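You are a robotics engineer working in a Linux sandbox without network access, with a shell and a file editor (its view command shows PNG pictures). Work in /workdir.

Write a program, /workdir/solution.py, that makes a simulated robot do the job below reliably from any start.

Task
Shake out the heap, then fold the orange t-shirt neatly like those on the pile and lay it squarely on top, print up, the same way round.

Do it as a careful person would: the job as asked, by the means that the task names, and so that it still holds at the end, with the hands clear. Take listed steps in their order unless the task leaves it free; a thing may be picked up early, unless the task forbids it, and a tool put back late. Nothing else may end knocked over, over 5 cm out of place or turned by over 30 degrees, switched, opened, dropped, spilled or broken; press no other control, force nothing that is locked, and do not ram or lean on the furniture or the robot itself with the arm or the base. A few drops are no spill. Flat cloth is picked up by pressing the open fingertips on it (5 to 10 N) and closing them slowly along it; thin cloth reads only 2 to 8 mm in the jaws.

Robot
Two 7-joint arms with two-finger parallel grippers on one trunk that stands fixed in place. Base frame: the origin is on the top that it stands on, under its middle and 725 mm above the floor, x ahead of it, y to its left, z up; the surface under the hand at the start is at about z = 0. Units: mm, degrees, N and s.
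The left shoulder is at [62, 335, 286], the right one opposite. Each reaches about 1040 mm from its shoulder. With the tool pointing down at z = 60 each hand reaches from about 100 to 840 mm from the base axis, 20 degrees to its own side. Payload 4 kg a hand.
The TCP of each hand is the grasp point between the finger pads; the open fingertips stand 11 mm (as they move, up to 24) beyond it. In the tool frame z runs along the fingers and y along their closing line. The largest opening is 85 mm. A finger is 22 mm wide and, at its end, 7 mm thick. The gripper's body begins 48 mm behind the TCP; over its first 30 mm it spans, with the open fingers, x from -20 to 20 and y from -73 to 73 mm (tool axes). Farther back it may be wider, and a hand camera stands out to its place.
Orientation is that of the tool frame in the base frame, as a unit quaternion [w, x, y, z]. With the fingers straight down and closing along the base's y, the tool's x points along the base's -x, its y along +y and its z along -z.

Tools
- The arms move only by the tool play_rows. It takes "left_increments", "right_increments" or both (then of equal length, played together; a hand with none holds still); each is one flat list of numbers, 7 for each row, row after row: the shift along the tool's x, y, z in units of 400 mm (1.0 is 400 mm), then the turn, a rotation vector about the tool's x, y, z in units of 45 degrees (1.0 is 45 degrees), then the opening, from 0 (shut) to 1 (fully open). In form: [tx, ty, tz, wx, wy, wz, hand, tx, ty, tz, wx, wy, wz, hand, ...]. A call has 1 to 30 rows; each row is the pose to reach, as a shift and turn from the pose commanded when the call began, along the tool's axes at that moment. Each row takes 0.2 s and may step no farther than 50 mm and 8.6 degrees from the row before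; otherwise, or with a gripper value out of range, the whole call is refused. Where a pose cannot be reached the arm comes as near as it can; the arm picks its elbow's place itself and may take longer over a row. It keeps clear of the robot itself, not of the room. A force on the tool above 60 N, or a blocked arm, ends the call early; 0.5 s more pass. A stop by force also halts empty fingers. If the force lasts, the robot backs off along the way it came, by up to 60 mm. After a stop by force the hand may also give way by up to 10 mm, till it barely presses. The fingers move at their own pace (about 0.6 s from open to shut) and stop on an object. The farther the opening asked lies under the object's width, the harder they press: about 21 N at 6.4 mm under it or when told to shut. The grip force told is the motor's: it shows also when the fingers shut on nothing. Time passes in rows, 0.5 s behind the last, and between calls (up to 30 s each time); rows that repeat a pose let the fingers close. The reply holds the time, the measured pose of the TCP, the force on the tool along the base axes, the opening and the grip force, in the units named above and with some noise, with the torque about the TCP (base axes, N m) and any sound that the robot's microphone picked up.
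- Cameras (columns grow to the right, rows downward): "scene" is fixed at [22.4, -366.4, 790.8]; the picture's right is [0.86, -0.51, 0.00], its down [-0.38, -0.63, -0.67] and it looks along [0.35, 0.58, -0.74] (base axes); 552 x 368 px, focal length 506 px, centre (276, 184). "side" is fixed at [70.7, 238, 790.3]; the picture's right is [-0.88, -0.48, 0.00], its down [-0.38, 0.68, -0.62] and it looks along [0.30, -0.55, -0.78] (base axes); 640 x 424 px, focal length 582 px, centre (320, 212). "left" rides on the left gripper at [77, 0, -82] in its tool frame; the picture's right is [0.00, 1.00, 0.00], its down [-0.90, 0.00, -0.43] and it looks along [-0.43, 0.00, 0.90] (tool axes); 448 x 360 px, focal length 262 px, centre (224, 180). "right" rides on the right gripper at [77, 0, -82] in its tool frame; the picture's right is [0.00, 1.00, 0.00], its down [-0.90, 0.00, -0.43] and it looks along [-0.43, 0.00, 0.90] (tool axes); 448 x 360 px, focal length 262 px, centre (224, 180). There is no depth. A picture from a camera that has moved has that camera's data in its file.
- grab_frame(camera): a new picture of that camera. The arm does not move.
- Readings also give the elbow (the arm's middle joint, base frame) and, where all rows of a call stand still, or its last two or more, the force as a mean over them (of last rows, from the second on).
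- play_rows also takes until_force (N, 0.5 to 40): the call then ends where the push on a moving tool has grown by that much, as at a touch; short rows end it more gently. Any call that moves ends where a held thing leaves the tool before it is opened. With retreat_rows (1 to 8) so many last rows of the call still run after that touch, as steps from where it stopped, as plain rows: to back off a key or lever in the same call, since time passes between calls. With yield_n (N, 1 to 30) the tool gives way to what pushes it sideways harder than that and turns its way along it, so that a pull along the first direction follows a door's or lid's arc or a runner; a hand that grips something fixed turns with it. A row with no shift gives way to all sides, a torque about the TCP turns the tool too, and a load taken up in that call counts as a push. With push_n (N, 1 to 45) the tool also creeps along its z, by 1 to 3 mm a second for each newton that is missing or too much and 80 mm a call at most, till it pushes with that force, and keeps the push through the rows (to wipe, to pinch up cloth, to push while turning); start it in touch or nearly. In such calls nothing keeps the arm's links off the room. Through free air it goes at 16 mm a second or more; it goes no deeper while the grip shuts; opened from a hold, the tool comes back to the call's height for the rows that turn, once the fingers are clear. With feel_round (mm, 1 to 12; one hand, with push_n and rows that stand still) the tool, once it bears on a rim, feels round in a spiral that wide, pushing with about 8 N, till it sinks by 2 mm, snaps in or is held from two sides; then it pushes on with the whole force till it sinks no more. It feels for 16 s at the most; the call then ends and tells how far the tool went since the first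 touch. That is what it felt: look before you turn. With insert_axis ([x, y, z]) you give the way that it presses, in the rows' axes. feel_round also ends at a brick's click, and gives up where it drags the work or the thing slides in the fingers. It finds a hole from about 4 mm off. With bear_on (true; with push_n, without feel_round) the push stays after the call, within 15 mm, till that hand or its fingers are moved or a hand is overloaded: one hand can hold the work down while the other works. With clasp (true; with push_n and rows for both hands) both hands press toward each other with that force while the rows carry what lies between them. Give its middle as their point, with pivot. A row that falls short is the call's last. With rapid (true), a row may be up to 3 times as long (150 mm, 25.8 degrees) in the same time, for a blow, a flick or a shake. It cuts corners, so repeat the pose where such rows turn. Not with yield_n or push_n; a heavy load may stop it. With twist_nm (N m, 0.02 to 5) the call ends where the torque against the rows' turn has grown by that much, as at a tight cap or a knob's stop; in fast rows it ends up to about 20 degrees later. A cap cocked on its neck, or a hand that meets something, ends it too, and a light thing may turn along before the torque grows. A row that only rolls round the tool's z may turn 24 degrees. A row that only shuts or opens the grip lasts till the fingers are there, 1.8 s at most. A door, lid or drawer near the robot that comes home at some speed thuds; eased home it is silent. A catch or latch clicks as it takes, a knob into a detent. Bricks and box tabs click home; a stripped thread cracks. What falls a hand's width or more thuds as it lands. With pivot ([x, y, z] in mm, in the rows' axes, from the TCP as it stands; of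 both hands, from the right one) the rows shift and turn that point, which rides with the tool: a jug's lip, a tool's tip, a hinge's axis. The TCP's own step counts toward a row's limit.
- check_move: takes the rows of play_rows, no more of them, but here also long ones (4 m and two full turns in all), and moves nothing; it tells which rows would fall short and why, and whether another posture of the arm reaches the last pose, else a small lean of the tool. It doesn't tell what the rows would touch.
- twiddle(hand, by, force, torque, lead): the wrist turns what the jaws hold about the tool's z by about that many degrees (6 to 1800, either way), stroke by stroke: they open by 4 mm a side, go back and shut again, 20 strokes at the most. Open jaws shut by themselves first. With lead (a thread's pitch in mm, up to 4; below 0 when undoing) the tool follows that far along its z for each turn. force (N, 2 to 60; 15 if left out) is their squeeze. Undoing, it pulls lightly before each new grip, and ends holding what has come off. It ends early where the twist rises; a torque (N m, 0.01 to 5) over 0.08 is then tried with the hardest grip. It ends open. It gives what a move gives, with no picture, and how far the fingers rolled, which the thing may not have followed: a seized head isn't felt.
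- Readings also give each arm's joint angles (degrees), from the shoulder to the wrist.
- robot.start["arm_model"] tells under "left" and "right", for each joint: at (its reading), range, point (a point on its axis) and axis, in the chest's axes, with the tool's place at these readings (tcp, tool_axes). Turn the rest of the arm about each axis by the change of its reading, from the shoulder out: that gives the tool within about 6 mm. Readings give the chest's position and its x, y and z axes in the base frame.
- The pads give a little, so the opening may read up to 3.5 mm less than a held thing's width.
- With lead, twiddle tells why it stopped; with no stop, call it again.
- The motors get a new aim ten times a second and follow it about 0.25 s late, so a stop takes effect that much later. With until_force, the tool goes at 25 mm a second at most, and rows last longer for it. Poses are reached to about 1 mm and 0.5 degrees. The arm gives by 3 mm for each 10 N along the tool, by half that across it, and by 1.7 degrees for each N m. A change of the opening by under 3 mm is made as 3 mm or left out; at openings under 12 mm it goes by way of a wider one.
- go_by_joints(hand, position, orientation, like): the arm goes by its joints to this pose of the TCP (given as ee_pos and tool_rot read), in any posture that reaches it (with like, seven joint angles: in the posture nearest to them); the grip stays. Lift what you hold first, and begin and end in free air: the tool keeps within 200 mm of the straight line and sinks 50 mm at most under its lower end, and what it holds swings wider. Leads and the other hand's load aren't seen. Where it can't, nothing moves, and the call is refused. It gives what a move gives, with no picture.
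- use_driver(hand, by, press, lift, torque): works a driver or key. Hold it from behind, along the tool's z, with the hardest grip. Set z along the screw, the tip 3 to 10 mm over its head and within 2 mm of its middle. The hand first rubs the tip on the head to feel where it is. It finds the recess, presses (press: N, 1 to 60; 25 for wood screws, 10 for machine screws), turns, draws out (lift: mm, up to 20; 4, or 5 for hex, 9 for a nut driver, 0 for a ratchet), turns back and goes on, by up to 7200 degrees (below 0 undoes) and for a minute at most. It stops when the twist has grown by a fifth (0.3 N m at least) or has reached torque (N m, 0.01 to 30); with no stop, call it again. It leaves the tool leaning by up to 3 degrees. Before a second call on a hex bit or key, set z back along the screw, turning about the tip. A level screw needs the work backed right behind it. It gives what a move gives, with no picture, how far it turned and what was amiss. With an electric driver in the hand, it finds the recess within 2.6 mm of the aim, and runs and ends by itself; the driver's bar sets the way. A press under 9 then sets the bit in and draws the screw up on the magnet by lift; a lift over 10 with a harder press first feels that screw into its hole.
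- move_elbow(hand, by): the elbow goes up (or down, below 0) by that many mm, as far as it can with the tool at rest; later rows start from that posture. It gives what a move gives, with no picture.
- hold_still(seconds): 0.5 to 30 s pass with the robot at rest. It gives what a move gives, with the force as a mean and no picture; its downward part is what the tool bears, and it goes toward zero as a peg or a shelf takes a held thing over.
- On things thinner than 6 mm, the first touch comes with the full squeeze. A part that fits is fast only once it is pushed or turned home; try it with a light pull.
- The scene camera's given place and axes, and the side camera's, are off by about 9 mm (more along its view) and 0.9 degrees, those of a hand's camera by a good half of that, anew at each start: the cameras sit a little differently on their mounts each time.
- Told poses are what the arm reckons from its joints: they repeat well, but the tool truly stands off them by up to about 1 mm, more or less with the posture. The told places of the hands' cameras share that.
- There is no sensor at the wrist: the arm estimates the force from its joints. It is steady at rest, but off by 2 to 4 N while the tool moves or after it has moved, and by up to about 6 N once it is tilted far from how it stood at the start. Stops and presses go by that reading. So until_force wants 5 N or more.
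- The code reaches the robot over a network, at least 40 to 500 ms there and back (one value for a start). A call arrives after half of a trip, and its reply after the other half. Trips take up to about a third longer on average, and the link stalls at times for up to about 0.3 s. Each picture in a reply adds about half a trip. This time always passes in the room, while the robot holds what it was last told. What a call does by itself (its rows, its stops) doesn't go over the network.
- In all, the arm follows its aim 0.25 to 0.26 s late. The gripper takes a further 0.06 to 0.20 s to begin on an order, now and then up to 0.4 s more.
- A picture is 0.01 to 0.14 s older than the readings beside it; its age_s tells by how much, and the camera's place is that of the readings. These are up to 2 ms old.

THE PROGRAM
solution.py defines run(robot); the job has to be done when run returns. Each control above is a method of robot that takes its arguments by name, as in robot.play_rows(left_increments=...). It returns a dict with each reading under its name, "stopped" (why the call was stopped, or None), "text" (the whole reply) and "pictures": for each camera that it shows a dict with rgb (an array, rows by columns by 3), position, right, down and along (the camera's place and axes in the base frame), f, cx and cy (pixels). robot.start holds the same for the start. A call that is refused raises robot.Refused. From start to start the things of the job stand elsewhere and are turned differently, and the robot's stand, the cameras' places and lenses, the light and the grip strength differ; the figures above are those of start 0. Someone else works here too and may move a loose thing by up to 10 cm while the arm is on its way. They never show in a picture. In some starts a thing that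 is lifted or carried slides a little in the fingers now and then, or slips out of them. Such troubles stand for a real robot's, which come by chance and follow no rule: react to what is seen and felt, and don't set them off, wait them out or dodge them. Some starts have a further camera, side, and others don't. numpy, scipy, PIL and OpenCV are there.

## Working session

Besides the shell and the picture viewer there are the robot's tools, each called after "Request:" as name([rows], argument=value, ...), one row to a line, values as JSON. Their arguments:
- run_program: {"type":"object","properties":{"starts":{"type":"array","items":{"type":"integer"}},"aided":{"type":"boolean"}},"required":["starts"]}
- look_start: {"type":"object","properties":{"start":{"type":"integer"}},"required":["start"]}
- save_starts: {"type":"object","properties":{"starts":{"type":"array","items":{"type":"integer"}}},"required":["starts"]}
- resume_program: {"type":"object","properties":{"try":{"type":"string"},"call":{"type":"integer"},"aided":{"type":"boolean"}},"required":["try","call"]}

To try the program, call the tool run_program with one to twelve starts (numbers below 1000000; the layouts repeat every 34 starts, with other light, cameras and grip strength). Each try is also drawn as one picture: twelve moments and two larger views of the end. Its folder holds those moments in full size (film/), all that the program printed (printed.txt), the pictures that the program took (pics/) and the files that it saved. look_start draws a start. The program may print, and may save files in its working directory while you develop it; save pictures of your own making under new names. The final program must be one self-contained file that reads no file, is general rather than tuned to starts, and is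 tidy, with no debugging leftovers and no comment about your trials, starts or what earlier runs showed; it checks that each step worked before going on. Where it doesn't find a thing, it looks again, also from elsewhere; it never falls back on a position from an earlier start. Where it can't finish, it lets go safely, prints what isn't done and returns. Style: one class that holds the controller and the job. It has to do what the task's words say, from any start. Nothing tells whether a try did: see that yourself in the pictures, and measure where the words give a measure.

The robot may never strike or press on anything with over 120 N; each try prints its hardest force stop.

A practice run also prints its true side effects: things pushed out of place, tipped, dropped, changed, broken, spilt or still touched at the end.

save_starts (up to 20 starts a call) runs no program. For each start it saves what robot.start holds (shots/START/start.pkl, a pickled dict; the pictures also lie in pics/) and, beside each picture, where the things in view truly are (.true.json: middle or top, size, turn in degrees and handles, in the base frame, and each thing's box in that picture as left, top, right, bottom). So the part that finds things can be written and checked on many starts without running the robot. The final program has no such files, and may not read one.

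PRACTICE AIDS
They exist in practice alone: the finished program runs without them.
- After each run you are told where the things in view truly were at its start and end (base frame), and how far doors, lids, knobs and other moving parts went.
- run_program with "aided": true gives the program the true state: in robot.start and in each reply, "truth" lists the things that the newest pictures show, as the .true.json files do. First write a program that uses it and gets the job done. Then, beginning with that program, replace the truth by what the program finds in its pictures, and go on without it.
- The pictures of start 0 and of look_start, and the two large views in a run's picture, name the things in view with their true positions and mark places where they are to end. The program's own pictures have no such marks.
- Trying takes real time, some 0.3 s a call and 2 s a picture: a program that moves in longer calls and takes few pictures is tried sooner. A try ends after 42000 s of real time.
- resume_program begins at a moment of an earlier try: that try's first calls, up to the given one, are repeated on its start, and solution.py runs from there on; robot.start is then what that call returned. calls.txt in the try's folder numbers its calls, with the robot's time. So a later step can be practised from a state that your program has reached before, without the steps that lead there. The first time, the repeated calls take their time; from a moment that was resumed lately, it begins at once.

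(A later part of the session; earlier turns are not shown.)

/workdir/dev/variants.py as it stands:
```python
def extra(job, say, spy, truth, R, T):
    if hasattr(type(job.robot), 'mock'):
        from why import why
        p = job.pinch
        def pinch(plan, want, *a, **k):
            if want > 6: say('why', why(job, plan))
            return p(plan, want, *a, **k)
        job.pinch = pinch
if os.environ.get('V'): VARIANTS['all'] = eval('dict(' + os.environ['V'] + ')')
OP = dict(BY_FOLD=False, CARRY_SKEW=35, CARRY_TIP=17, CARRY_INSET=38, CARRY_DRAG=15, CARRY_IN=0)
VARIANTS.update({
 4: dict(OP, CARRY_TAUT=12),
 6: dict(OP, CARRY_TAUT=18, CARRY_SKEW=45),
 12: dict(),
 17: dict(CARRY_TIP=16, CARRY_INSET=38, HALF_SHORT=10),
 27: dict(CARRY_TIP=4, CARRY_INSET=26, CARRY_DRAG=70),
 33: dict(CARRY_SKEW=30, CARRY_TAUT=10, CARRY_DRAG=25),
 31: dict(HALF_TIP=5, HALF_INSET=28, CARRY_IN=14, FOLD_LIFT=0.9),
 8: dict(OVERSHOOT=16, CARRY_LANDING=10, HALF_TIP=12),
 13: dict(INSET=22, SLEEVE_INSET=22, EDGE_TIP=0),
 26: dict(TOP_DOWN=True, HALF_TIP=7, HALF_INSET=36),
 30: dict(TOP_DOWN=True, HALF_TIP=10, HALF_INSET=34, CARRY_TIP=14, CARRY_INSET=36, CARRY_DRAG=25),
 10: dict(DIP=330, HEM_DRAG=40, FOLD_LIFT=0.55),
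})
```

```bash
cd /workdir; ls; ls dev; wc -l dev/main.py dev/wrap.py; sed -n 1,420p dev/main.py
```

```text
dev
pics
runs
shots
solution.py
start0
__pycache__
allmock.sh
cls.py
colours.py
core.py
core2.py
cv.py
ed.py
fin.py
fp.py
hv.py
kin.py
lib.py
lib2.py
list.py
list2.py
list3.py
m_scene0.jpg
m_scene1.jpg
m_scene2.jpg
m_side0.jpg
m_side1.jpg
m_side2.jpg
main.py
main_009.py
main_012.py
main_013.py
mock.py
mock2.py
mont.py
mos.py
o0.jpg
o1.jpg
o2.jpg
ortho.py
pick.py
piles.json
place.py
scat.py
score.py
stages.py
t.jpg
t2.jpg
t_kin.py
tc.py
tile.py
tv.py
variants.py
variants0.py
wall.py
wc.npz
why.py
wrap.py
wv.py
 1123 dev/main.py
   84 dev/wrap.py
 1207 total
"""Shakes out a crumpled t-shirt, folds it like those on the pile and lays it on top of them.

Lengths are in mm and angles in degrees, in the base frame. A pose of a hand is
[x, y, z, yaw, lean x, lean y, opening], a way is a list of poses. A frame on the table is
(origin, heading), with y along the heading and x to the right of it; a shirt's frame has its
origin in the middle of the hem and heads for the collar.
"""
from itertools import permutations, product

import cv2
import numpy as np
from scipy import ndimage
from scipy.spatial.transform import Rotation

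HANDS = ("left", "right")
SIDE = {"left": 1, "right": -1}
OPEN, AJAR = 85.0, 26.0
FINGERTIP = 24.0
UPPER_ARM, FOREARM, HAND = 421.0, 314.0, 309.5
CAMERA = np.array([77.0, 0.0, -82.0])
# Balls (x, y, z, radius) that cover the hand, in the tool frame; RADII adds those of the arm.
HAND_BALLS = np.array([
    [0, 0, -12, 14], [0, 46, -58, 24], [0, -46, -58, 24], [0, 0, -100, 42], [80, 0, -85, 28],
    [-45, 0, -125, 24], [48, 24, -175, 30], [48, -24, -175, 30], [0, 0, -170, 46],
    [0, 0, -240, 46], [0, 0, -310, 52]], float)
RADII = np.r_[HAND_BALLS[:, 3], 45, 45, 55, 50, 50]
CLEARANCE = 22.0
SILL_FROM_END = 680.0
PILE_RIM = np.array([9.0, 12.0])
RAISED = np.array([0, 0, 70.0, 0, 0, 0, 0])

UNSEEN, OTHER, MAT, WOOD, CLOTH = range(5)
CELL = 2.5
GRID = np.stack(np.meshgrid(np.arange(-350, 950, CELL), np.arange(-950, 650, CELL), indexing="ij"), -1)

# The outline of half a t-shirt, in widths and lengths of the folded one.
PATTERN = np.array([(0, 0), (0.85, 0), (0.85, 1.12), (1.05, 1.12), (1.2, 1.42), (0.8, 1.7), (0.3, 1.88), (0, 1.88)])

# How a hand may stand during a gesture: least, most and best value and the cost of a degree off it, for
# the half turn of the hand, its yaw, and its pitch and lean at the pinch, aloft and at the release.
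FOLDING = np.array([(0, 1, 0.5, 0), (-25, 25, 0, 0.15), (-35, 35, 0, 0.06), (-3, 2, 0, 0.5), (-50, 50, 0, 0.02),
                    (-40, 45, 5, 0.02), (-45, 45, 0, 0.05), (-25, 45, 30, 0.08)]).T
HANGING = np.array([(0, 1, 0.5, 0), (-25, 25, 0, 0.15), (-35, 35, 0, 0.06), (-3, 2, 0, 0.5), (-60, 60, 0, 0.03),
                    (-65, 65, 0, 0.02), (-45, 45, 0, 0.04), (-45, 45, 20, 0.04)]).T
CARRYING = np.array([(0, 1, 0.5, 0), (-20, 20, 0, 0.15), (-30, 30, 0, 0.1), (-3, 2, 0, 0.5), (-80, 80, 0, 0.015),
                     (-70, 70, 10, 0.015), (-55, 55, 0, 0.05), (-45, 55, 25, 0.06)]).T

CUFF_INSET, CUFF_SPAN, CUFF_DRAG = 24, 420, 50
HEM_DRAG, DIP, TOP_DOWN, BY_FOLD = 55, 290, False, True
INSET, SLEEVE_INSET, FOLD_LIFT, OVERSHOOT, EDGE_TIP, PRESS = 26, 26, 0.7, 10, 3, 7
HALF_INSET, HALF_TIP, HALF_SKEW, HALF_SHORT = 32, 9, 0, 0
CARRY_INSET, CARRY_TIP, CARRY_SKEW, CARRY_DRAG, CARRY_LANDING, CARRY_TAUT, CARRY_IN = 30, 10, 0, 45, 18, 3, 4


def unit(angle):
    return np.stack([np.cos(np.radians(angle)), np.sin(np.radians(angle))], -1)


def bearing(v):
    return np.degrees(np.arctan2(v[..., 1], v[..., 0]))


def wrap(angle):
    return (angle + 180) % 360 - 180


def left_of(v):
    return np.stack([-v[..., 1], v[..., 0]], -1)


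def norm(v):
    return np.sqrt((v * v).sum(-1))


def over(x):
    return np.maximum(x, 0)


def dear(want):
    """What a want of margin costs."""
    return want + want ** 2 / 12


def acos(x):
    return np.degrees(np.arccos(np.clip(x, -1, 1)))


def world(frame, points):
    return frame[0] + np.asarray(points) @ unit(frame[1] + np.array([-90, 0]))


def local(frame, points):
    return (points - frame[0]) @ unit(frame[1] + np.array([-90, 0])).T


def lookup(chart, points):
    index = np.clip(np.round((points - GRID[0, 0]) / CELL).astype(int), 0, np.array(chart.shape) - 1)
    return chart[index[..., 0], index[..., 1]]


def attitude(poses):
    """The tool's axes at these poses, as the columns of rotation matrices."""
    flat = poses.reshape(-1, 7)
    zero = np.zeros(len(flat))
    lean = Rotation.from_rotvec(np.c_[-flat[:, 5], flat[:, 4], zero], degrees=True)
    yaw = Rotation.from_rotvec(np.c_[zero, zero, flat[:, 3]], degrees=True)
    return ((lean * yaw).as_matrix() * [-1, 1, -1]).reshape(*poses.shape[:-1], 3, 3)


def as_pose(place, axes, opening):
    lean = unit(bearing(-axes[:, 2])) * acos(-axes[2, 2])
    upright = Rotation.from_rotvec([lean[1], -lean[0], 0], degrees=True).apply(-axes[:, 0])
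    return np.r_[place, bearing(upright), lean, opening]


def drawn_back(poses, by):
    """These poses, moved back along the fingers."""
    poses = np.array(poses, float)
    poses[..., :3] -= by * attitude(poses)[..., 2]
    return poses


def gesture(path, tilts):
    """Ways of a hand, one for each row of tilts, whose fingertips follow a path, with approach and retreat.

    The path's rows are x, y, z, the bearing of the closing line, the stage (0 at the pinch,
    1 aloft, 2 at the release), the opening and by how much the outer finger is tipped down.
    """
    closing = unit(path[:, 3])
    blend = over(1 - np.abs(path[:, 4] - np.arange(3)[:, None]))
    ways = np.zeros((len(tilts), len(path), 7))
    ways[..., :3], ways[..., 6] = path[:, :3], path[:, 5]
    ways[..., 3] = path[:, 3] + 90 + 180 * np.round(tilts[:, :1]) + tilts[:, 1:2]
    pitch, lean = tilts[:, 2::2] @ blend, tilts[:, 3::2] @ blend - path[:, 6]
    ways[..., 4:6] = pitch[..., None] * left_of(closing) + lean[..., None] * closing
    ways = drawn_back(ways, FINGERTIP)
    before, after = drawn_back(ways[:, :1], 45), drawn_back(ways[:, -1:], 40)
    after[..., 6] = AJAR
    return np.concatenate([before + RAISED, before, ways, after, after + RAISED], 1)


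def way_round(style, flip):
    """The style as it is for cloth that is turned over, or with its leans mirrored for cloth that isn't."""
    style = style.copy()
    if not flip:
        style[:3, 5::2] = -style[[1, 0, 2], 5::2]
    return style


def between(ways, step, turn):
    """These ways with poses put in, so that all move together in steps no longer than those given."""
    legs = np.diff(ways, axis=-2)
    lean, yaw = norm(legs[..., 4:6]), np.abs(legs[..., 3])
    need = np.maximum(norm(legs[..., :3]) / step, (np.hypot(yaw, lean) + 0.3 * np.minimum(yaw, lean)) / turn)
    counts = np.ceil(need.max(tuple(range(need.ndim - 1)))).clip(1).astype(int)
    poses = [ways[..., k, :] + legs[..., k, :] * (i + 1) / n for k, n in enumerate(counts) for i in range(n)]
    return np.stack([ways[..., 0, :]] + poses, -2)


def classify(picture):
    """What each pixel shows, told by its colour."""
    rgb = cv2.GaussianBlur(picture["rgb"].astype(np.float32) / 255, (0, 0), 0.9)
    light, red, yellow = cv2.split(cv2.cvtColor(rgb, cv2.COLOR_RGB2Lab))
    warmth = np.hypot(red, yellow) / (light + 16)
    cloth = (red > np.interp(light, [20, 40, 60, 70, 78, 85], [10.5, 14.5, 17.5, 15.5, 11.5, 7])) & (yellow > red)
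    if (cloth & (red > 20)).any():
        # Where sunlight saturates the red channel, only the other two tell the cloth from wood.
        spread = rgb[..., 1] - rgb[..., 2]
        glaring = spread > max(0.87 * np.percentile(spread[cloth & (red > 20)], 90), 0.24)
        cloth = np.where((rgb[..., 0] > 0.95) & (light > 78), glaring, cloth)
    mat = (red < -3) & (red < -0.3 * yellow) & (light > 12) & (light < 80)
    wood = (warmth > 0.15) & (yellow > 8) & ~cloth & ~mat
    if wood.any():
        wood &= warmth > 0.65 * np.percentile(warmth[wood], 70)
    return np.select([cloth, mat, wood], [CLOTH, MAT, WOOD], OTHER).astype(np.uint8)


def flatten(picture, height):
    """What the picture shows at each cell of the grid, taken to lie at this height."""
    ray = np.dstack([GRID, np.full(GRID.shape[:2], height)]) - picture["position"]
    scale = picture["f"] / np.maximum(ray @ picture["along"], 1.0)
    column = ray @ picture["right"] * scale + picture["cx"] - 0.5
    row = ray @ picture["down"] * scale + picture["cy"] - 0.5
    return cv2.remap(classify(picture), column.astype(np.float32), row.astype(np.float32), cv2.INTER_NEAREST)


def mosaic(pictures, height):
    """One chart of several pictures; each cell comes from the steepest view that isn't hidden."""
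    charts = np.array([flatten(p, height) for p in pictures])
    doubt = np.array([norm(GRID - np.array(p["position"][:2])) for p in pictures])
    doubt += 2000 * (charts == OTHER) + 4000 * (charts == UNSEEN)
    return np.take_along_axis(charts, doubt.argmin(0)[None], 0)[0]


def patches(mask, least_area):
    """The connected parts of a mask, with their holes filled, the largest first."""
    labels, _ = ndimage.label(ndimage.binary_opening(mask, iterations=2))
    areas = np.bincount(labels.ravel())[1:] * CELL ** 2
    return [ndimage.binary_fill_holes(labels == k + 1) for k in np.argsort(-areas) if areas[k] > least_area]


def print_on(chart, patch):
    """The points of the print on this patch of cloth, or None."""
    found = patches(patch & (chart != CLOTH) & (chart != WOOD), 2500)
    return GRID[found[0]] if found else None


class ShirtFolder:
    """Drives both arms, reads the cameras and does the job."""

    def __init__(self, robot):
        self.robot, self.now = robot, robot.start
        chest, axes = np.array(self.now["chest position"]), np.array(self.now["chest axes"])
        self.arm, self.shoulder = {}, {}
        for hand in HANDS:
            model = self.now["arm_model"][hand]
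            axis, point = np.array(model["axis"]) @ axes, np.array(model["point"]) @ axes + chest
            axis /= norm(axis)[:, None]
            self.arm[hand] = dict(
                at=np.array(model["at"]), range=np.array(model["range"]), point=point, axis=axis,
                cross=np.cross(np.eye(3), axis[:, None]), tcp=np.array(model["tcp"]) @ axes + chest,
                tool=(np.array(model["tool_axes"]) @ axes).T)
            self.shoulder[hand] = np.r_[point[0, :2], point[1, 2]]
        self.opening = {hand: OPEN for hand in HANDS}
        self.random = np.random.default_rng(0)
        self.wall = self.space = self.mat = None
        self.sill = -np.inf
        self.things = np.full(GRID.shape[:2], 1000.0)
        self.pile = self.pile_size = self.pile_top = self.pile_print = None
        self.cloth, self.print_up = None, False
        self.good_tilts = {}
        self.squint = {hand: np.zeros(2) for hand in HANDS}

    # ---- readings

    def joints(self, hand):
        return np.array(self.now[hand + "_joint angles"], float)

    def rotation(self, hand):
        return Rotation.from_quat(np.roll(self.now[hand + "_tool_rot"], -1))

    def pose(self, hand):
        return as_pose(self.now[hand + "_ee_pos"], self.rotation(hand).as_matrix(), self.opening[hand])

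    def holds(self, hands):
        return all(self.now[hand + "_grip_width"] > 0.5 for hand in hands)

    def picture(self, hand):
        picture = self.robot.grab_frame(camera=hand)["pictures"][hand]
        return dict(picture, cx=picture["cx"] + self.squint[hand][0], cy=picture["cy"] + self.squint[hand][1])

    # ---- the model of the arms

    def chain(self, hand, q):
        """The tool's place and axes, and each joint's point and axis, at the joint angles q."""
        arm = self.arm[hand]
        turns = np.moveaxis(np.radians(q - arm["at"]), -1, 0)[..., None, None]
        rot, shift = np.broadcast_to(np.eye(3), q.shape[:-1] + (3, 3)), np.zeros(3)
        points, axes = [], []
        for point, axis, cross, turn in zip(arm["point"], arm["axis"], arm["cross"], turns):
            points.append(rot @ point + shift)
            axes.append(rot @ axis)
            rot = rot @ (np.eye(3) + np.sin(turn) * cross + (1 - np.cos(turn)) * (cross @ cross))
            shift = points[-1] - rot @ point
        return rot @ arm["tcp"] + shift, rot @ arm["tool"], np.stack(points, -2), np.stack(axes, -2)

    def follow(self, hand, q, place, goal):
        """The joint angles nearest to q that bring the tool to a pose close by."""
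        for _ in range(2):
            tcp, tool, points, axes = self.chain(hand, q)
            error = np.concatenate([(place - tcp) / 1000, np.cross(tool, goal, axis=-2).sum(-1) / 2], -1)
            effect = np.concatenate([np.cross(axes, (tcp[..., None, :] - points) / 1000), axes], -1)
            step = effect @ np.linalg.solve(np.swapaxes(effect, -1, -2) @ effect + 1e-4 * np.eye(6), error[..., None])
            q = q + np.clip(np.degrees(step[..., 0]), -30, 30)
        return q

    def solve(self, hand, poses):
        """The joint angles for these poses with the elbow up."""
        goal = attitude(poses)
        wrist = poses[..., :3] - HAND * goal[..., 2] - self.shoulder[hand]
        far = np.clip(norm(wrist), 200, UPPER_ARM + FOREARM - 5)
        q = np.zeros(poses.shape)
        q[..., 0] = -SIDE[hand] * bearing(wrist)
        q[..., 1] = acos(wrist[..., 2] / norm(wrist))
        q[..., 1] -= acos((UPPER_ARM ** 2 + far ** 2 - FOREARM ** 2) / (2 * UPPER_ARM * far))
        q[..., 3] = 180 - acos((UPPER_ARM ** 2 + FOREARM ** 2 - far ** 2) / (2 * UPPER_ARM * FOREARM))
        rest = np.swapaxes(self.chain(hand, q)[1], -1, -2) @ goal
        q[..., 4] = SIDE[hand] * bearing(-rest[..., :2, 2])
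        q[..., 5] = acos(rest[..., 2, 2])
        q[..., 6] = -SIDE[hand] * bearing(rest[..., 2, :2])
        return self.follow(hand, q, poses[..., :3], goal)

    def track(self, hand, q, ways):
        """The joint angles along these ways, as the arm takes them from q."""
        goals, angles = attitude(ways), []
        for k in range(ways.shape[-2]):
            q = self.follow(hand, q, ways[..., k, :3], goals[..., k, :, :])
            angles.append(q)
        return np.stack(angles, -2)

    def balls(self, hand, q):
        tcp, tool, points, _ = self.chain(hand, q)
        elbow, wrist = points[..., 3, :], points[..., 5, :]
        links = [wrist + (elbow - wrist) * t for t in (1 / 3, 2 / 3, 1)]
        links += [elbow + (self.shoulder[hand] - elbow) * t for t in (1 / 3, 2 / 3)]
        gripper = tcp[..., None, :] + HAND_BALLS[:, :3] @ np.swapaxes(tool, -1, -2)
        return np.concatenate([gripper, np.stack(links, -2)], -2)

    def room(self, hand, balls):
        """How far an arm's balls keep from the wall and its sill, the robot's stand and the table's things."""
        x, y, z = np.moveaxis(balls, -1, 0)
        along, wall = np.moveaxis(-local(self.wall, balls[..., :2]), -1, 0)
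        sill = np.sqrt(over(wall - 62) ** 2 + over(np.abs(z - 185) - 20) ** 2 + over(self.sill - along) ** 2)
        foot = np.sqrt(over(np.abs(x + 25) - 65) ** 2 + y ** 2 + over(z - 100) ** 2) - 32
        mast = np.hypot(np.hypot(x + 0.3 * over(z - 110), y), over(z - 900)) - 22
        gap = np.minimum.reduce([wall, sill, foot, mast]) - RADII
        for side, shoulder in self.shoulder.items():
            n = len(HAND_BALLS) if side == hand else len(RADII)
            base = np.hypot(norm(balls[..., :n, :2] - shoulder[:2]), over(z[..., :n] - shoulder[2]))
            gap[..., :n] = np.minimum(gap[..., :n], base - 55 - RADII[:n])
        below = np.minimum(z, np.hypot(lookup(self.things, balls[..., :2]), over(z - 45))) + 15 - RADII
        return np.minimum(gap.min(-1), below[..., 1:].min(-1))

    @staticmethod
    def apart(a, b):
        square = (a * a).sum(-1)[..., :, None] + (b * b).sum(-1)[..., None, :] - 2 * a @ np.swapaxes(b, -1, -2)
        return (np.sqrt(over(square)) - RADII[:, None] - RADII).min((-1, -2))

    def ease(self, hand, q):
        """The least margin of each posture, in clearance or its worth in joint travel, and its balls."""
        low, high = self.arm[hand]["range"].T
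        balls = self.balls(hand, q)
        travel = np.minimum(q - low, high - q) * [3, 3, 3, 7, 3, 4, 3]
        margins = [travel.min(-1), 2 * (q[..., 3] - 12), 14 + np.abs(q[..., 5])]
        return np.minimum.reduce(margins + [self.room(hand, balls)]), balls

    # ---- planning

    def rate(self, hand, ways, bias):
        """The best of these ways for one arm: their numbers, want of margin, cost and balls."""
        count = ways.shape[1]
        timed = between(np.dstack([ways, np.tile(np.arange(count), (len(ways), 1))]), 120, 30)
        poses = timed[..., :7]
        q = self.track(hand, self.solve(hand, ways[:, 0]), poses)
        ease, balls = self.ease(hand, q)
        miss = norm(self.chain(hand, q)[0] - poses[..., :3]).max(1)
        jump = np.abs(np.diff(q, axis=1)).max((1, 2), initial=0)
        want = np.maximum.reduce([over(CLEARANCE - ease.min(1)), miss - 3, (jump - 55) / 2])
        cost = dear(want) + bias + 0.03 * over(50 - ease.min(1))
        best = np.argsort(cost)[:50]
        moments = np.arange(0, count - 0.9, 0.5)
        shares = np.array([np.interp(moments, timed[0, :, 7], one) for one in np.eye(poses.shape[1])])
        return best, want[best], cost[best], np.einsum("wpbx,pm->wmbx", balls[best], shares, optimize=True)

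    def rests(self, hand):
        """Places where a hand may wait while the other works."""
        poses = np.array([np.r_[self.shoulder[hand][:2] + far * unit(angle), 360, angle + 180, 0, 0, OPEN]
                          for far in (300, 420) for angle in range(-120, 121, 20)])
        return poses[:, None], 0.02 * np.abs(self.solve(hand, poses) - self.joints(hand)).max(1)

    def pair(self, left, right):
        """Of two arms' rated ways, the pair that fits best: its cost, want of margin and the ways' numbers."""
        alone = left[2][:, None] + right[2]
        best = (np.inf,)
        for chunk in np.array_split(np.argsort(alone, axis=None), alone.size // 60 + 1)[:12]:
            i, j = np.unravel_index(chunk, alone.shape)
            if alone[i[0], j[0]] >= best[0]:
                break
            clash = over(CLEARANCE - self.apart(left[3][i], right[3][j]).min(-1))
            cost = alone[i, j] + dear(clash)
            k = cost.argmin()
            want = max(left[1][i[k]], right[1][j[k]], clash[k])
            best = min(best, (cost[k], want, left[0][i[k]], right[0][j[k]]))
        return best

    def choose(self, options):
        """From (ways, bias) for one hand or both, the ways that fit best together; an idle hand gets a rest."""
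        options = {hand: options.get(hand) or self.rests(hand) for hand in HANDS}
        numbers = self.pair(*(self.rate(hand, *options[hand]) for hand in HANDS))[2:]
        return {hand: options[hand][0][k] for hand, k in zip(HANDS, numbers)}

    def fit(self, paths, style, rounds, enough=0):
        """Searches the hands' tilts for these paths (hand -> path): gives the cost, want of margin and ways."""
        least, most, best, weight = style
        tilts, ways, rated = {}, {}, {}
        known = {hand: self.good_tilts.setdefault((hand, style.tobytes()), []) for hand in paths}
        for hand in HANDS:
            if hand in paths:
                fresh = best + (self.random.uniform(least, most, (64, 8)) - best) * self.random.uniform(0.3, 1, (64, 1))
                tilts[hand] = np.array(known[hand][-24:] + list(fresh))[:64]
            else:
                ways[hand], bias = self.rests(hand)
                rated[hand] = self.rate(hand, ways[hand], bias)
        for k in range(rounds):
            for hand, path in paths.items():
                ways[hand] = gesture(path, tilts[hand])
                rated[hand] = self.rate(hand, ways[hand], np.abs(tilts[hand] - best) @ weight)
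            cost, want, *numbers = self.pair(rated["left"], rated["right"])
            if want < enough or want > 110 - 20 * min(k, 3) or k == rounds - 1:
                break
            for hand in paths:
                parents = tilts[hand][np.r_[[numbers[HANDS.index(hand)]] * 40, np.repeat(rated[hand][0][:8], 3)]]
                change = self.random.normal(0, 0.25 * 0.75 ** k, parents.shape) * (self.random.random(parents.shape) < 0.5)
                change[0] = 0
                tilts[hand] = np.clip(parents + change * (most - least), least, most)
        if want < CLEARANCE:
            for hand in paths:
                known[hand].append(tilts[hand][numbers[HANDS.index(hand)]])
        return cost, want, {hand: ways[hand][k] for hand, k in zip(HANDS, numbers)}

    def share(self, paths, style, rough=False):
        """Gives one or two paths to the hands that do them best: the cost, want of margin, ways and hands."""
        orders = sorted(permutations(HANDS, len(paths)), key=lambda hands: sum(
            norm(path[:, :2] - self.shoulder[hand][:2]).mean() for hand, path in zip(hands, paths)))
        best = (np.inf,)
        for k, hands in enumerate(orders * (1 if rough else 12)):
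            found = self.fit(dict(zip(hands, paths)), style, *((4, 2) if rough else (8,)))
            best = min(best, (*found, hands), key=lambda item: item[0])
            if best[1] < (8 if rough else k - 3):
                break
```

```bash
cd /workdir; sed -n 420,780p dev/main.py
```

```text
                break
        return best

    def margin(self, tracks):
        """The least margin while the arms go through these joint angles; near its ends a way may be as tight as they."""
        found = {hand: self.ease(hand, track) for hand, track in tracks.items()}
        done = {hand: np.r_[0, np.cumsum(norm(np.diff(track, axis=0)))] for hand, track in tracks.items()}
        gaps = [(self.apart(found["left"][1], found["right"][1]), done["left"] + done["right"])]
        for hand in HANDS:
            gaps += [(found[hand][0], done[hand]), (found[hand][1][:, 0, 2] - 135, done[hand])]
        return min(np.min(gap + np.maximum(over(CLEARANCE - gap[0]) * over(1 - gone / 90),
                                           over(CLEARANCE - gap[-1]) * over(1 - (gone[-1] - gone) / 90))) for gap, gone in gaps)

    def route_margin(self, route):
        tracks = {hand: self.joints(hand)[None] for hand in HANDS}
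        for leg in route:
            tracks = {hand: np.r_[track, np.linspace(track[-1], leg.get(hand, track[-1]), 20)] for hand, track in tracks.items()}
        return self.margin(tracks)

    def route(self, ends, detour):
        """Legs (hand -> joint angles) that lead to these postures through free air."""
        plain = [[ends]] + [[{hand: ends[hand]} for hand in order] for order in permutations(ends)]
        best, margin = None, -np.inf
        for attempt in range(3 * detour, 600):
            route = list(plain[attempt % len(plain)])
            for hand in list(self.random.permutation(list(ends)))[:(attempt >= 3) + (attempt % 120 >= 60)]:
                via = self.joints(hand) + (ends[hand] - self.joints(hand)) * self.random.uniform(0.1, 0.9)
                lift, bend = self.random.uniform(-12, 30), self.random.uniform(70, 115)
                via[:6] = via[0] + self.random.uniform(-50, 40), lift, 0, bend, 0, min(180 - lift - bend, 100)
                last = [hand in leg for leg in route].index(True)
                route.insert(self.random.integers(last + 1), {str(hand): via})
            found = self.route_margin(route)
            if found > margin:
                best, margin = route, found
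            if margin > 16:
                break
        if margin < 0:
            raise RuntimeError("the arms find no clear way")
        return best

    # ---- moving

    def play(self, rows, **options):
        """Plays up to 30 poses for each hand in one call; tells whether nothing stopped it."""
        increments = {}
        for hand, poses in rows.items():
            back = self.rotation(hand).inv()
            shift = back.apply(poses[:, :3] - self.pose(hand)[:3]) / 400
            turn = (back * Rotation.from_matrix(attitude(poses))).as_rotvec(degrees=True) / 45
            increments[hand + "_increments"] = np.c_[shift, turn, np.clip(poses[:, 6] / OPEN, 0, 1)].ravel().tolist()
            self.opening[hand] = poses[-1, 6]
        self.now = self.robot.play_rows(**increments, **options)
        return not self.now["stopped"]

    def from_here(self, ways, step, turn):
        full = np.array([[self.pose(hand), *way] for hand, way in ways.items()])
        full[:, :, 3] = np.unwrap(full[:, :, 3], period=360)
        return between(full, step, turn)[:, 1:]

    def move(self, ways, step=42, **options):
        """Takes the hands along these ways; tells whether nothing stopped them."""
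        while True:
            rows = self.from_here(ways, step, 7.8)
            if not self.play(dict(zip(ways, rows[:, :30])), **options):
                return False
            if rows.shape[1] <= 30:
                return True
            ways = dict(zip(ways, rows[:, 30:]))

    def swing(self, hand, q):
        """Goes by the joints to this posture; tells whether the robot would."""
        place, axes = self.chain(hand, q)[:2]
        turn = np.roll(Rotation.from_matrix(axes).as_quat(), 1)
        try:
            self.now = self.robot.go_by_joints(hand=hand, position=place.tolist(), orientation=turn.tolist(), like=q.tolist())
        except self.robot.Refused:
            return False
        return not self.now["stopped"]

    def glide(self, leg, openings):
        """Takes the arms straight through their joints' angles to these postures; tells whether they got there."""
        here = {hand: self.joints(hand) for hand in HANDS}
        count = 1
        for hand, q in leg.items():
            places, axes = self.chain(hand, np.linspace(here[hand], q, 25))[:2]
            turns = Rotation.from_matrix(axes[1:] @ np.swapaxes(axes[:-1], 1, 2)).magnitude()
            count = max(count, int(24 * max(norm(np.diff(places, axis=0)).max() / 40, np.degrees(turns).max() / 7.2)) + 1)
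        ways = {}
        for hand, q in leg.items():
            places, axes = self.chain(hand, np.linspace(here[hand], q, count + 1))[:2]
            ways[hand] = np.array([as_pose(place, tool, openings[hand]) for place, tool in zip(places, axes)])
        tracks = {hand: self.track(hand, q, ways[hand]) if hand in leg else np.tile(q, (count + 1, 1)) for hand, q in here.items()}
        near = all(np.abs(tracks[hand][-1] - q).max() < 35 for hand, q in leg.items())
        if near and self.margin(tracks) > min(self.route_margin([leg]) - 3, 10):
            return self.move({hand: way[1:] for hand, way in ways.items()}, step=46)
        order = max(permutations(leg), key=lambda hands: self.route_margin([{hand: leg[hand]} for hand in hands]))
        clear = len(leg) == 1 or self.route_margin([{hand: leg[hand]} for hand in order]) > 10
        return clear and all(self.swing(hand, leg[hand]) for hand in order)

    def travel(self, plan):
        """Brings the empty hands, elbows up, to where their ways begin."""
        ends = {hand: self.solve(hand, way[0]) for hand, way in plan.items()}
        openings = {hand: way[0, 6] for hand, way in plan.items()}
        for attempt in range(4):
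            if all(self.glide(leg, openings) for leg in self.route(ends, attempt > 0)):
                break
        else:
            raise RuntimeError("the arms can't get to where they are needed")
        for hand, q in ends.items():
            if np.abs(self.joints(hand) - q).max() > 10:
                self.swing(hand, q)
        if any(self.opening[hand] != openings[hand] for hand in plan):
            self.move({hand: way[:1] for hand, way in plan.items()})

    # ---- seeing

    def views(self, hand, target, height, leans=(0, 10, 20, 32, 45)):
        """Poses from which the hand's camera looks down on the target, and their bias."""
        yaw, lean = np.array(list(product(range(0, 360, 15), leans))).T
        poses = np.c_[np.zeros((len(yaw), 3)), yaw, unit(yaw) * lean[:, None], np.full(len(yaw), OPEN)]
        axes = attitude(poses)
        ray = axes @ [-0.33, 0, 0.944]
        poses[:, :3] = target + ray * height / ray[:, 2:] - axes @ CAMERA
        effort = np.abs(self.solve(hand, poses) - self.joints(hand)).max(1)
        return poses[:, None], 0.03 * effort + 0.2 * np.abs(lean - 20)

    def look_at(self, targets, height):
        """Pictures of these points (hand -> x, y, z) from above."""
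        options = {}
        for hand, target in targets.items():
            ways, bias = zip(*(self.views(hand, target, height * share) for share in (1, 0.85)))
            options[hand] = np.concatenate(ways), np.r_[bias[0], bias[1] + 3]
        self.travel(self.choose(options))
        return [self.picture(hand) for hand in targets]

    def find_wall(self, pictures):
        """The wall's foot is the longest line at which the wooden top ends."""
        points, facing = [], []
        for picture in pictures:
            chart = flatten(picture, 0)
            wood, other = (cv2.blur((chart == kind).astype(np.float32), (13, 13)) for kind in (WOOD, OTHER))
            edge = (wood > 0.4) & (other > 0.4)
            points.append(GRID[edge])
            facing.append(bearing(np.stack(np.gradient(other - wood), -1)[edge]))
        points, facing = np.concatenate(points), np.concatenate(facing)
        best = (300, None, None)
        for angle in range(-90, 91):
            edge = points[np.abs(wrap(facing - angle)) < 20]
            far = edge @ unit(angle)
            votes = np.convolve(np.bincount((far[far > 150] // 5).astype(int), minlength=3), [1, 2, 1], "same")
            if votes.max() > best[0]:
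                best = (votes.max(), angle, edge[np.abs(far - 5 * votes.argmax() - 2.5) < 12])
        _, angle, edge = best
        if angle is not None:
            self.wall = (edge.mean(0), angle - np.degrees(np.polyfit(edge @ unit(angle + 90), edge @ unit(angle), 1)[0]))

    def survey(self):
        """Finds the wall, the heap and the pile, and charts where there is room for the shirt."""
        first = self.now["pictures"]
        pictures = [first[hand] for hand in HANDS]
        self.find_wall(pictures)
        if self.wall is None:
            self.find_wall(first.values())
        if self.wall is None:
            raise RuntimeError("the table's far edge isn't to be seen")
        for spots in ([(340, 60), (290, -440)], [(420, -120), (120, -600)], [(300, 300), (480, -480)]):
            spots = np.array(spots, float)
            spots -= over(local(self.wall, spots)[:, 1:] + 260) * unit(self.wall[1])
            pictures += self.look_at({hand: np.r_[spot, 0] for hand, spot in zip(HANDS, spots)}, 540)
            chart = mosaic(pictures[2:], 25)
            found = [(patch, print_on(chart, patch)) for patch in patches(chart == CLOTH, 12000)]
            found.sort(key=lambda item: 0 if item[1] is None else -len(item[1]))
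            if len(found) > 1 and found[0][1] is not None:
                self.find_wall(pictures)
                self.cloth = GRID[found[1][0]]
                self.chart_table(pictures + self.study_pile(GRID[found[0][0]].mean(0)))
                return
        raise RuntimeError("the heap and the pile aren't both to be seen")

    def calibrate(self, hand, middle):
        """Finds how far the hand's camera squints: seen from one spot, turned about, the cloth must keep its place."""
        toward = unit(bearing(self.shoulder[hand][:2] - middle))
        views = [self.views(hand, np.r_[middle + aside * toward, 0], 410, [19]) for aside in (40, 90, 140)]
        ways = np.concatenate([np.concatenate([np.roll(poses, k * sense, 0) for k in range(0, 11, 2)], 1)
                               for poses, _ in views for sense in (-1, 1)])
        ways[..., 3] = np.unwrap(ways[..., 3], period=360)
        plan = self.choose({hand: (ways, np.concatenate([np.tile(bias + k, 2) for k, (_, bias) in enumerate(views)]))})
        self.travel(plan)
        pictures = [self.picture(hand)]
        self.move({hand: plan[hand][1:]})
        pictures.append(self.picture(hand))
        near = norm(GRID - pictures[0]["position"][:2]) < 320
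        first, second = (near * np.select([chart == CLOTH, chart >= MAT], [1, -1]) for chart in (flatten(p, 8) for p in pictures))
        shifts = np.array(list(product(range(-11, 12), repeat=2)))
        misfit = np.array([(np.roll(first, shift, (0, 1)) * second < 0).sum() for shift in shifts])
        shift = CELL * shifts[misfit <= misfit.min() + 0.04 * np.ptp(misfit)].mean(0)
        if misfit.min() < 0.25 * misfit.mean():
            effects = [np.array([p["right"][:2], p["down"][:2]]).T * p["position"][2] / p["f"] for p in pictures]
            self.squint[hand] += np.linalg.lstsq(effects[1] - effects[0], shift, rcond=0.1)[0]

    def carrier(self, point):
        return min(HANDS, key=lambda hand: norm(point - self.shoulder[hand][:2]))

    def printed_patch(self, picture, height, near):
        """The points of the printed cloth nearest to a place and those of its print, or None."""
        chart = flatten(picture, height)
        cloth = ndimage.binary_closing(chart == CLOTH, iterations=2)
        found = [(GRID[patch], print_on(chart, patch)) for patch in patches(cloth, 12000)]
        found = [item for item in found if item[1] is not None]
        return min(found, key=lambda item: norm(item[1].mean(0) - near), default=None)

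    def study_pile(self, near):
        """Measures the pile from straight above, its height by the print's parallax; gives the pictures."""
        hand = self.carrier(near)
        for attempt in range(4):
            ways, bias = self.views(hand, np.r_[near, 50], 370 + 40 * attempt)
            aside = np.pad(unit(ways[..., 3] + 90) * 110, ((0, 0), (0, 0), (0, 5)))
            ways = np.concatenate([np.concatenate([ways + sign * aside, ways], 1) for sign in (-1, 1)])
            plan = self.choose({hand: (ways, np.tile(bias, 2))})
            self.travel(plan)
            pictures = [self.picture(hand)]
            self.move({hand: plan[hand][1:]})
            pictures.append(self.picture(hand))
            seen = [self.printed_patch(picture, 0, near) for picture in pictures]
            if any(item is None for item in seen):
                continue
            base = np.array(pictures[0]["position"][:2]) - pictures[1]["position"][:2]
            parallax = (seen[1][1].mean(0) - seen[0][1].mean(0)) @ base / (base @ base)
            self.pile_top = pictures[1]["position"][2] * parallax / (1 + parallax)
            points, printed = self.printed_patch(pictures[1], self.pile_top, near) or seen[1]
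            centre, size, angle = cv2.minAreaRect(points.astype(np.float32))
            heading = angle + 90 * (size[1] > size[0])
            heading += 180 * ((printed.mean(0) - centre) @ unit(heading) > 0)
            self.pile, self.pile_size, self.pile_print = (np.array(centre), heading), np.sort(size) + PILE_RIM, printed
            if norm(near - centre) < 50 and self.pile_top > 5 and len(points) * CELL ** 2 > 0.8 * np.prod(size):
                return pictures
            near = np.array(centre)
        raise RuntimeError("the pile can't be made out")

    def off_pile(self, points):
        return norm(over(np.abs(local(self.pile, points)) - self.pile_size / 2))

    def chart_table(self, pictures):
        """Charts the free top: the mat, the bare wood between it and the wall, and where the heap lies."""
        charts = np.array([flatten(picture, 0) for picture in pictures])
        green = GRID[patches((charts == MAT).any(0), 0)[0]]
        corners = local(self.wall, green)
        hull = cv2.convexHull(np.round((world(self.wall, np.r_[corners, corners * [1, 0]]) - GRID[0, 0]) / CELL).astype(np.int32))
        table = cv2.fillConvexPoly(np.zeros(GRID.shape[:2], np.uint8), hull[..., ::-1].copy(), 1) > 0
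        strip = local(self.wall, GRID)[..., 1] > np.percentile(corners[:, 1], 98) - 10
        free = np.isin(charts, (MAT, CLOTH)).any(0) | (charts == WOOD).any(0) & strip
        free = ndimage.binary_closing(free, np.ones((3, 3)), iterations=4) & (self.off_pile(GRID) > 20) & table
        self.space = CELL * (ndimage.distance_transform_edt(free) - ndimage.distance_transform_edt(~free))
        self.things = CELL * ndimage.distance_transform_edt(free | ~ndimage.binary_erosion(table, iterations=8))
        self.sill = SILL_FROM_END - np.percentile(corners[:, 0], 99.8)
        self.mat = table & ~strip & (self.off_pile(GRID) > 50)

    def see_shirt(self, expected, height=6):
        """Looks at where the shirt should lie and takes its outline; looks again if it isn't all in view."""
        for attempt in range(4):
            middle = expected.mean(0)
            shift = np.array([0, 130.0])
            targets = {hand: np.r_[middle + SIDE[hand] * shift, 0] for hand in HANDS}
            chart = mosaic(self.look_at(targets, 470 + 30 * attempt), height)
            found = patches(((chart == CLOTH) | (chart == WOOD) & self.mat) & (self.off_pile(GRID) > 15), 12000)
            if found:
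                patch = min(found, key=lambda part: norm(GRID[part].mean(0) - middle))
                expected = self.cloth = GRID[patch]
                self.print_up = print_on(chart, patch) is not None
                if not (chart[ndimage.binary_dilation(patch, iterations=3)] == UNSEEN).any():
                    return
        raise RuntimeError("the shirt isn't to be seen")

    def find_hem(self):
        """The frame of a straight edge as long as a hem, with two square corners, and its half length; or None."""
        width = self.pile_size[0]
        best = (0.86, None)
        for heading in range(0, 360, 2):
            x, y = local((np.zeros(2), heading), self.cloth).T
            edge = np.percentile(y, 0.5)
            near = y < edge + 0.7 * width
            low, high = np.percentile(x[near], (1, 99))
            fill = near.sum() * CELL ** 2 / ((high - low) * 0.7 * width) - 0.05 * abs(high - low - 1.66 * width) / width
            if 1.4 * width < high - low < 1.9 * width and fill > best[0]:
                best = (fill, ((world((0, heading), [(low + high) / 2, edge]), heading), (high - low) / 1.96))
        return best[1]

    def sections(self, frame, levels):
        """Where the shirt begins and ends in x at these values of y."""
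        x, y = local(frame, self.cloth).T
        cuts = [x[np.abs(y - level) < 5] for level in levels]
        return np.array([(cut.min(), cut.max()) if len(cut) else (0, 0) for cut in cuts])

    def align(self, frame):
        """The frame set on the middle line of the shirt as it lies, and the shirt's length."""
        y = local(frame, self.cloth)[:, 1]
        levels = y.min() + np.ptp(y) * np.array([0.12, 0.2, 0.3, 0.4, 0.5, 0.88, 0.9, 0.92])
        slope, offset = np.polyfit(levels, self.sections(frame, levels).mean(1), 1)
        frame = (world(frame, [offset, 0]), frame[1] - np.degrees(np.arctan(slope)))
        low, high = np.percentile(local(frame, self.cloth)[:, 1], (0.7, 99.95))
        return (world(frame, [0, low]), frame[1]), high - low

    def collar_shows(self, frame, length):
        return np.ptp(self.sections(frame, [length - 12])) < 1.15 * self.pile_size[0]

    def lies_flat(self, frame, length):
        """Tells whether the shirt has its full length and width, and a straight hem."""
        cuts = self.sections(frame, length * np.array([0.1, 0.2, 0.3, 0.4, 0.5, 0.75, 0.82])) / self.pile_size[0]
        x, y = local(frame, self.cloth).T
        hem = [y[np.abs(x - at) < 8].min(initial=100) for at in self.pile_size[0] * np.linspace(-0.7, 0.7, 7)]
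        wide = np.abs(cuts).min() > 0.74 and np.abs(cuts[:5]).max() < 0.95
        return wide and length > 1.79 * self.pile_size[1] and np.ptp(hem) < 24

    def corners(self, frame, margin=8):
        """Where to pinch the left and the right corner of the cloth's end that is farthest behind this frame."""
        x, y = local(frame, self.cloth).T
        near = y < y.min() + 75
        places = np.percentile(x[near], (2, 98)) + [margin, -margin]
        return np.array([(at, y[np.abs(x - at) < 6].min()) for at in places])

    # ---- the paths of the fingertips

    @staticmethod
    def laid_out(frame, rows):
        """Rows of a path, given in a frame, in the base frame; what they leave out at the end is zero."""
        rows = np.array([np.r_[row, np.zeros(7 - len(row))] for row in rows])
        rows[:, :2], rows[:, 3] = world(frame, rows[:, :2]), rows[:, 3] + frame[1]
        return rows

    @staticmethod
    def edge_grip(edge, inset, tip, skew=0):
        """The first row of a path that pinches an edge from behind, with the outer finger just off the cloth."""
        x, y = edge + (inset / 2 - 8) * unit(90 + skew)
        return x, y, 9 + (inset / 2 + 12) * np.sin(np.radians(tip)), skew, 0, inset + 10, tip

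    @staticmethod
    def joined(pick, lay):
        """One path of two, with the least turn between them."""
        lay[:, 3] = pick[-1, 3] + wrap(lay[:, 3] - pick[-1, 3])
        return np.r_[pick, lay]

    def shake_paths(self, tips, inset, frame):
        """Two tips of the cloth (left, right) are lifted and drawn apart; the hem comes down on the frame's origin."""
        heap = (tips.mean(0), bearing(tips[0] - tips[1]) + 90)
        near, far = min(norm(tips[0] - tips[1]) / 2 - inset, CUFF_SPAN / 2), CUFF_SPAN / 2
        paths = []
        for side in (1, -1):
            x = side * (norm(tips[0] - tips[1]) / 2 - inset)
            pick = self.laid_out(heap, [(x, 0, 9, 0, 0, 44), (x, 0, 120, 0, 0.4)])
            paths.append(self.joined(pick, self.laid_out(frame, [
                (side * near, 70, 400, 0, 1), (side * far, 70, 400, 0, 1), (side * far, -20 - CUFF_DRAG, 285, 0, 1),
                (side * far, 115 - CUFF_DRAG / 2, 165, 0, 1.5), (side * far, 275, 10, 0, 2)])))
        return paths

    def relay_paths(self, hem, edges, inset, frame, flip):
        """The hem is lifted at two edges (x, y); the shirt is laid on the frame, its collar first."""
        length = PATTERN[-1, 1] * self.pile_size[1]
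        top, turn = length + HEM_DRAG, 180 * flip
        rows = [(top - 25, length + 10, 1), (top - 5, length - 25, 1), ((top + 20) / 2, length / 2 - 10, 1.4), (inset, 7, 2)]
        if not flip:
            rows = [(top - 70 - DIP, length + 10, 1), (top - 55 - DIP, length - 25, 1), (top - 50, length - 20 - DIP, 1)] + rows
```

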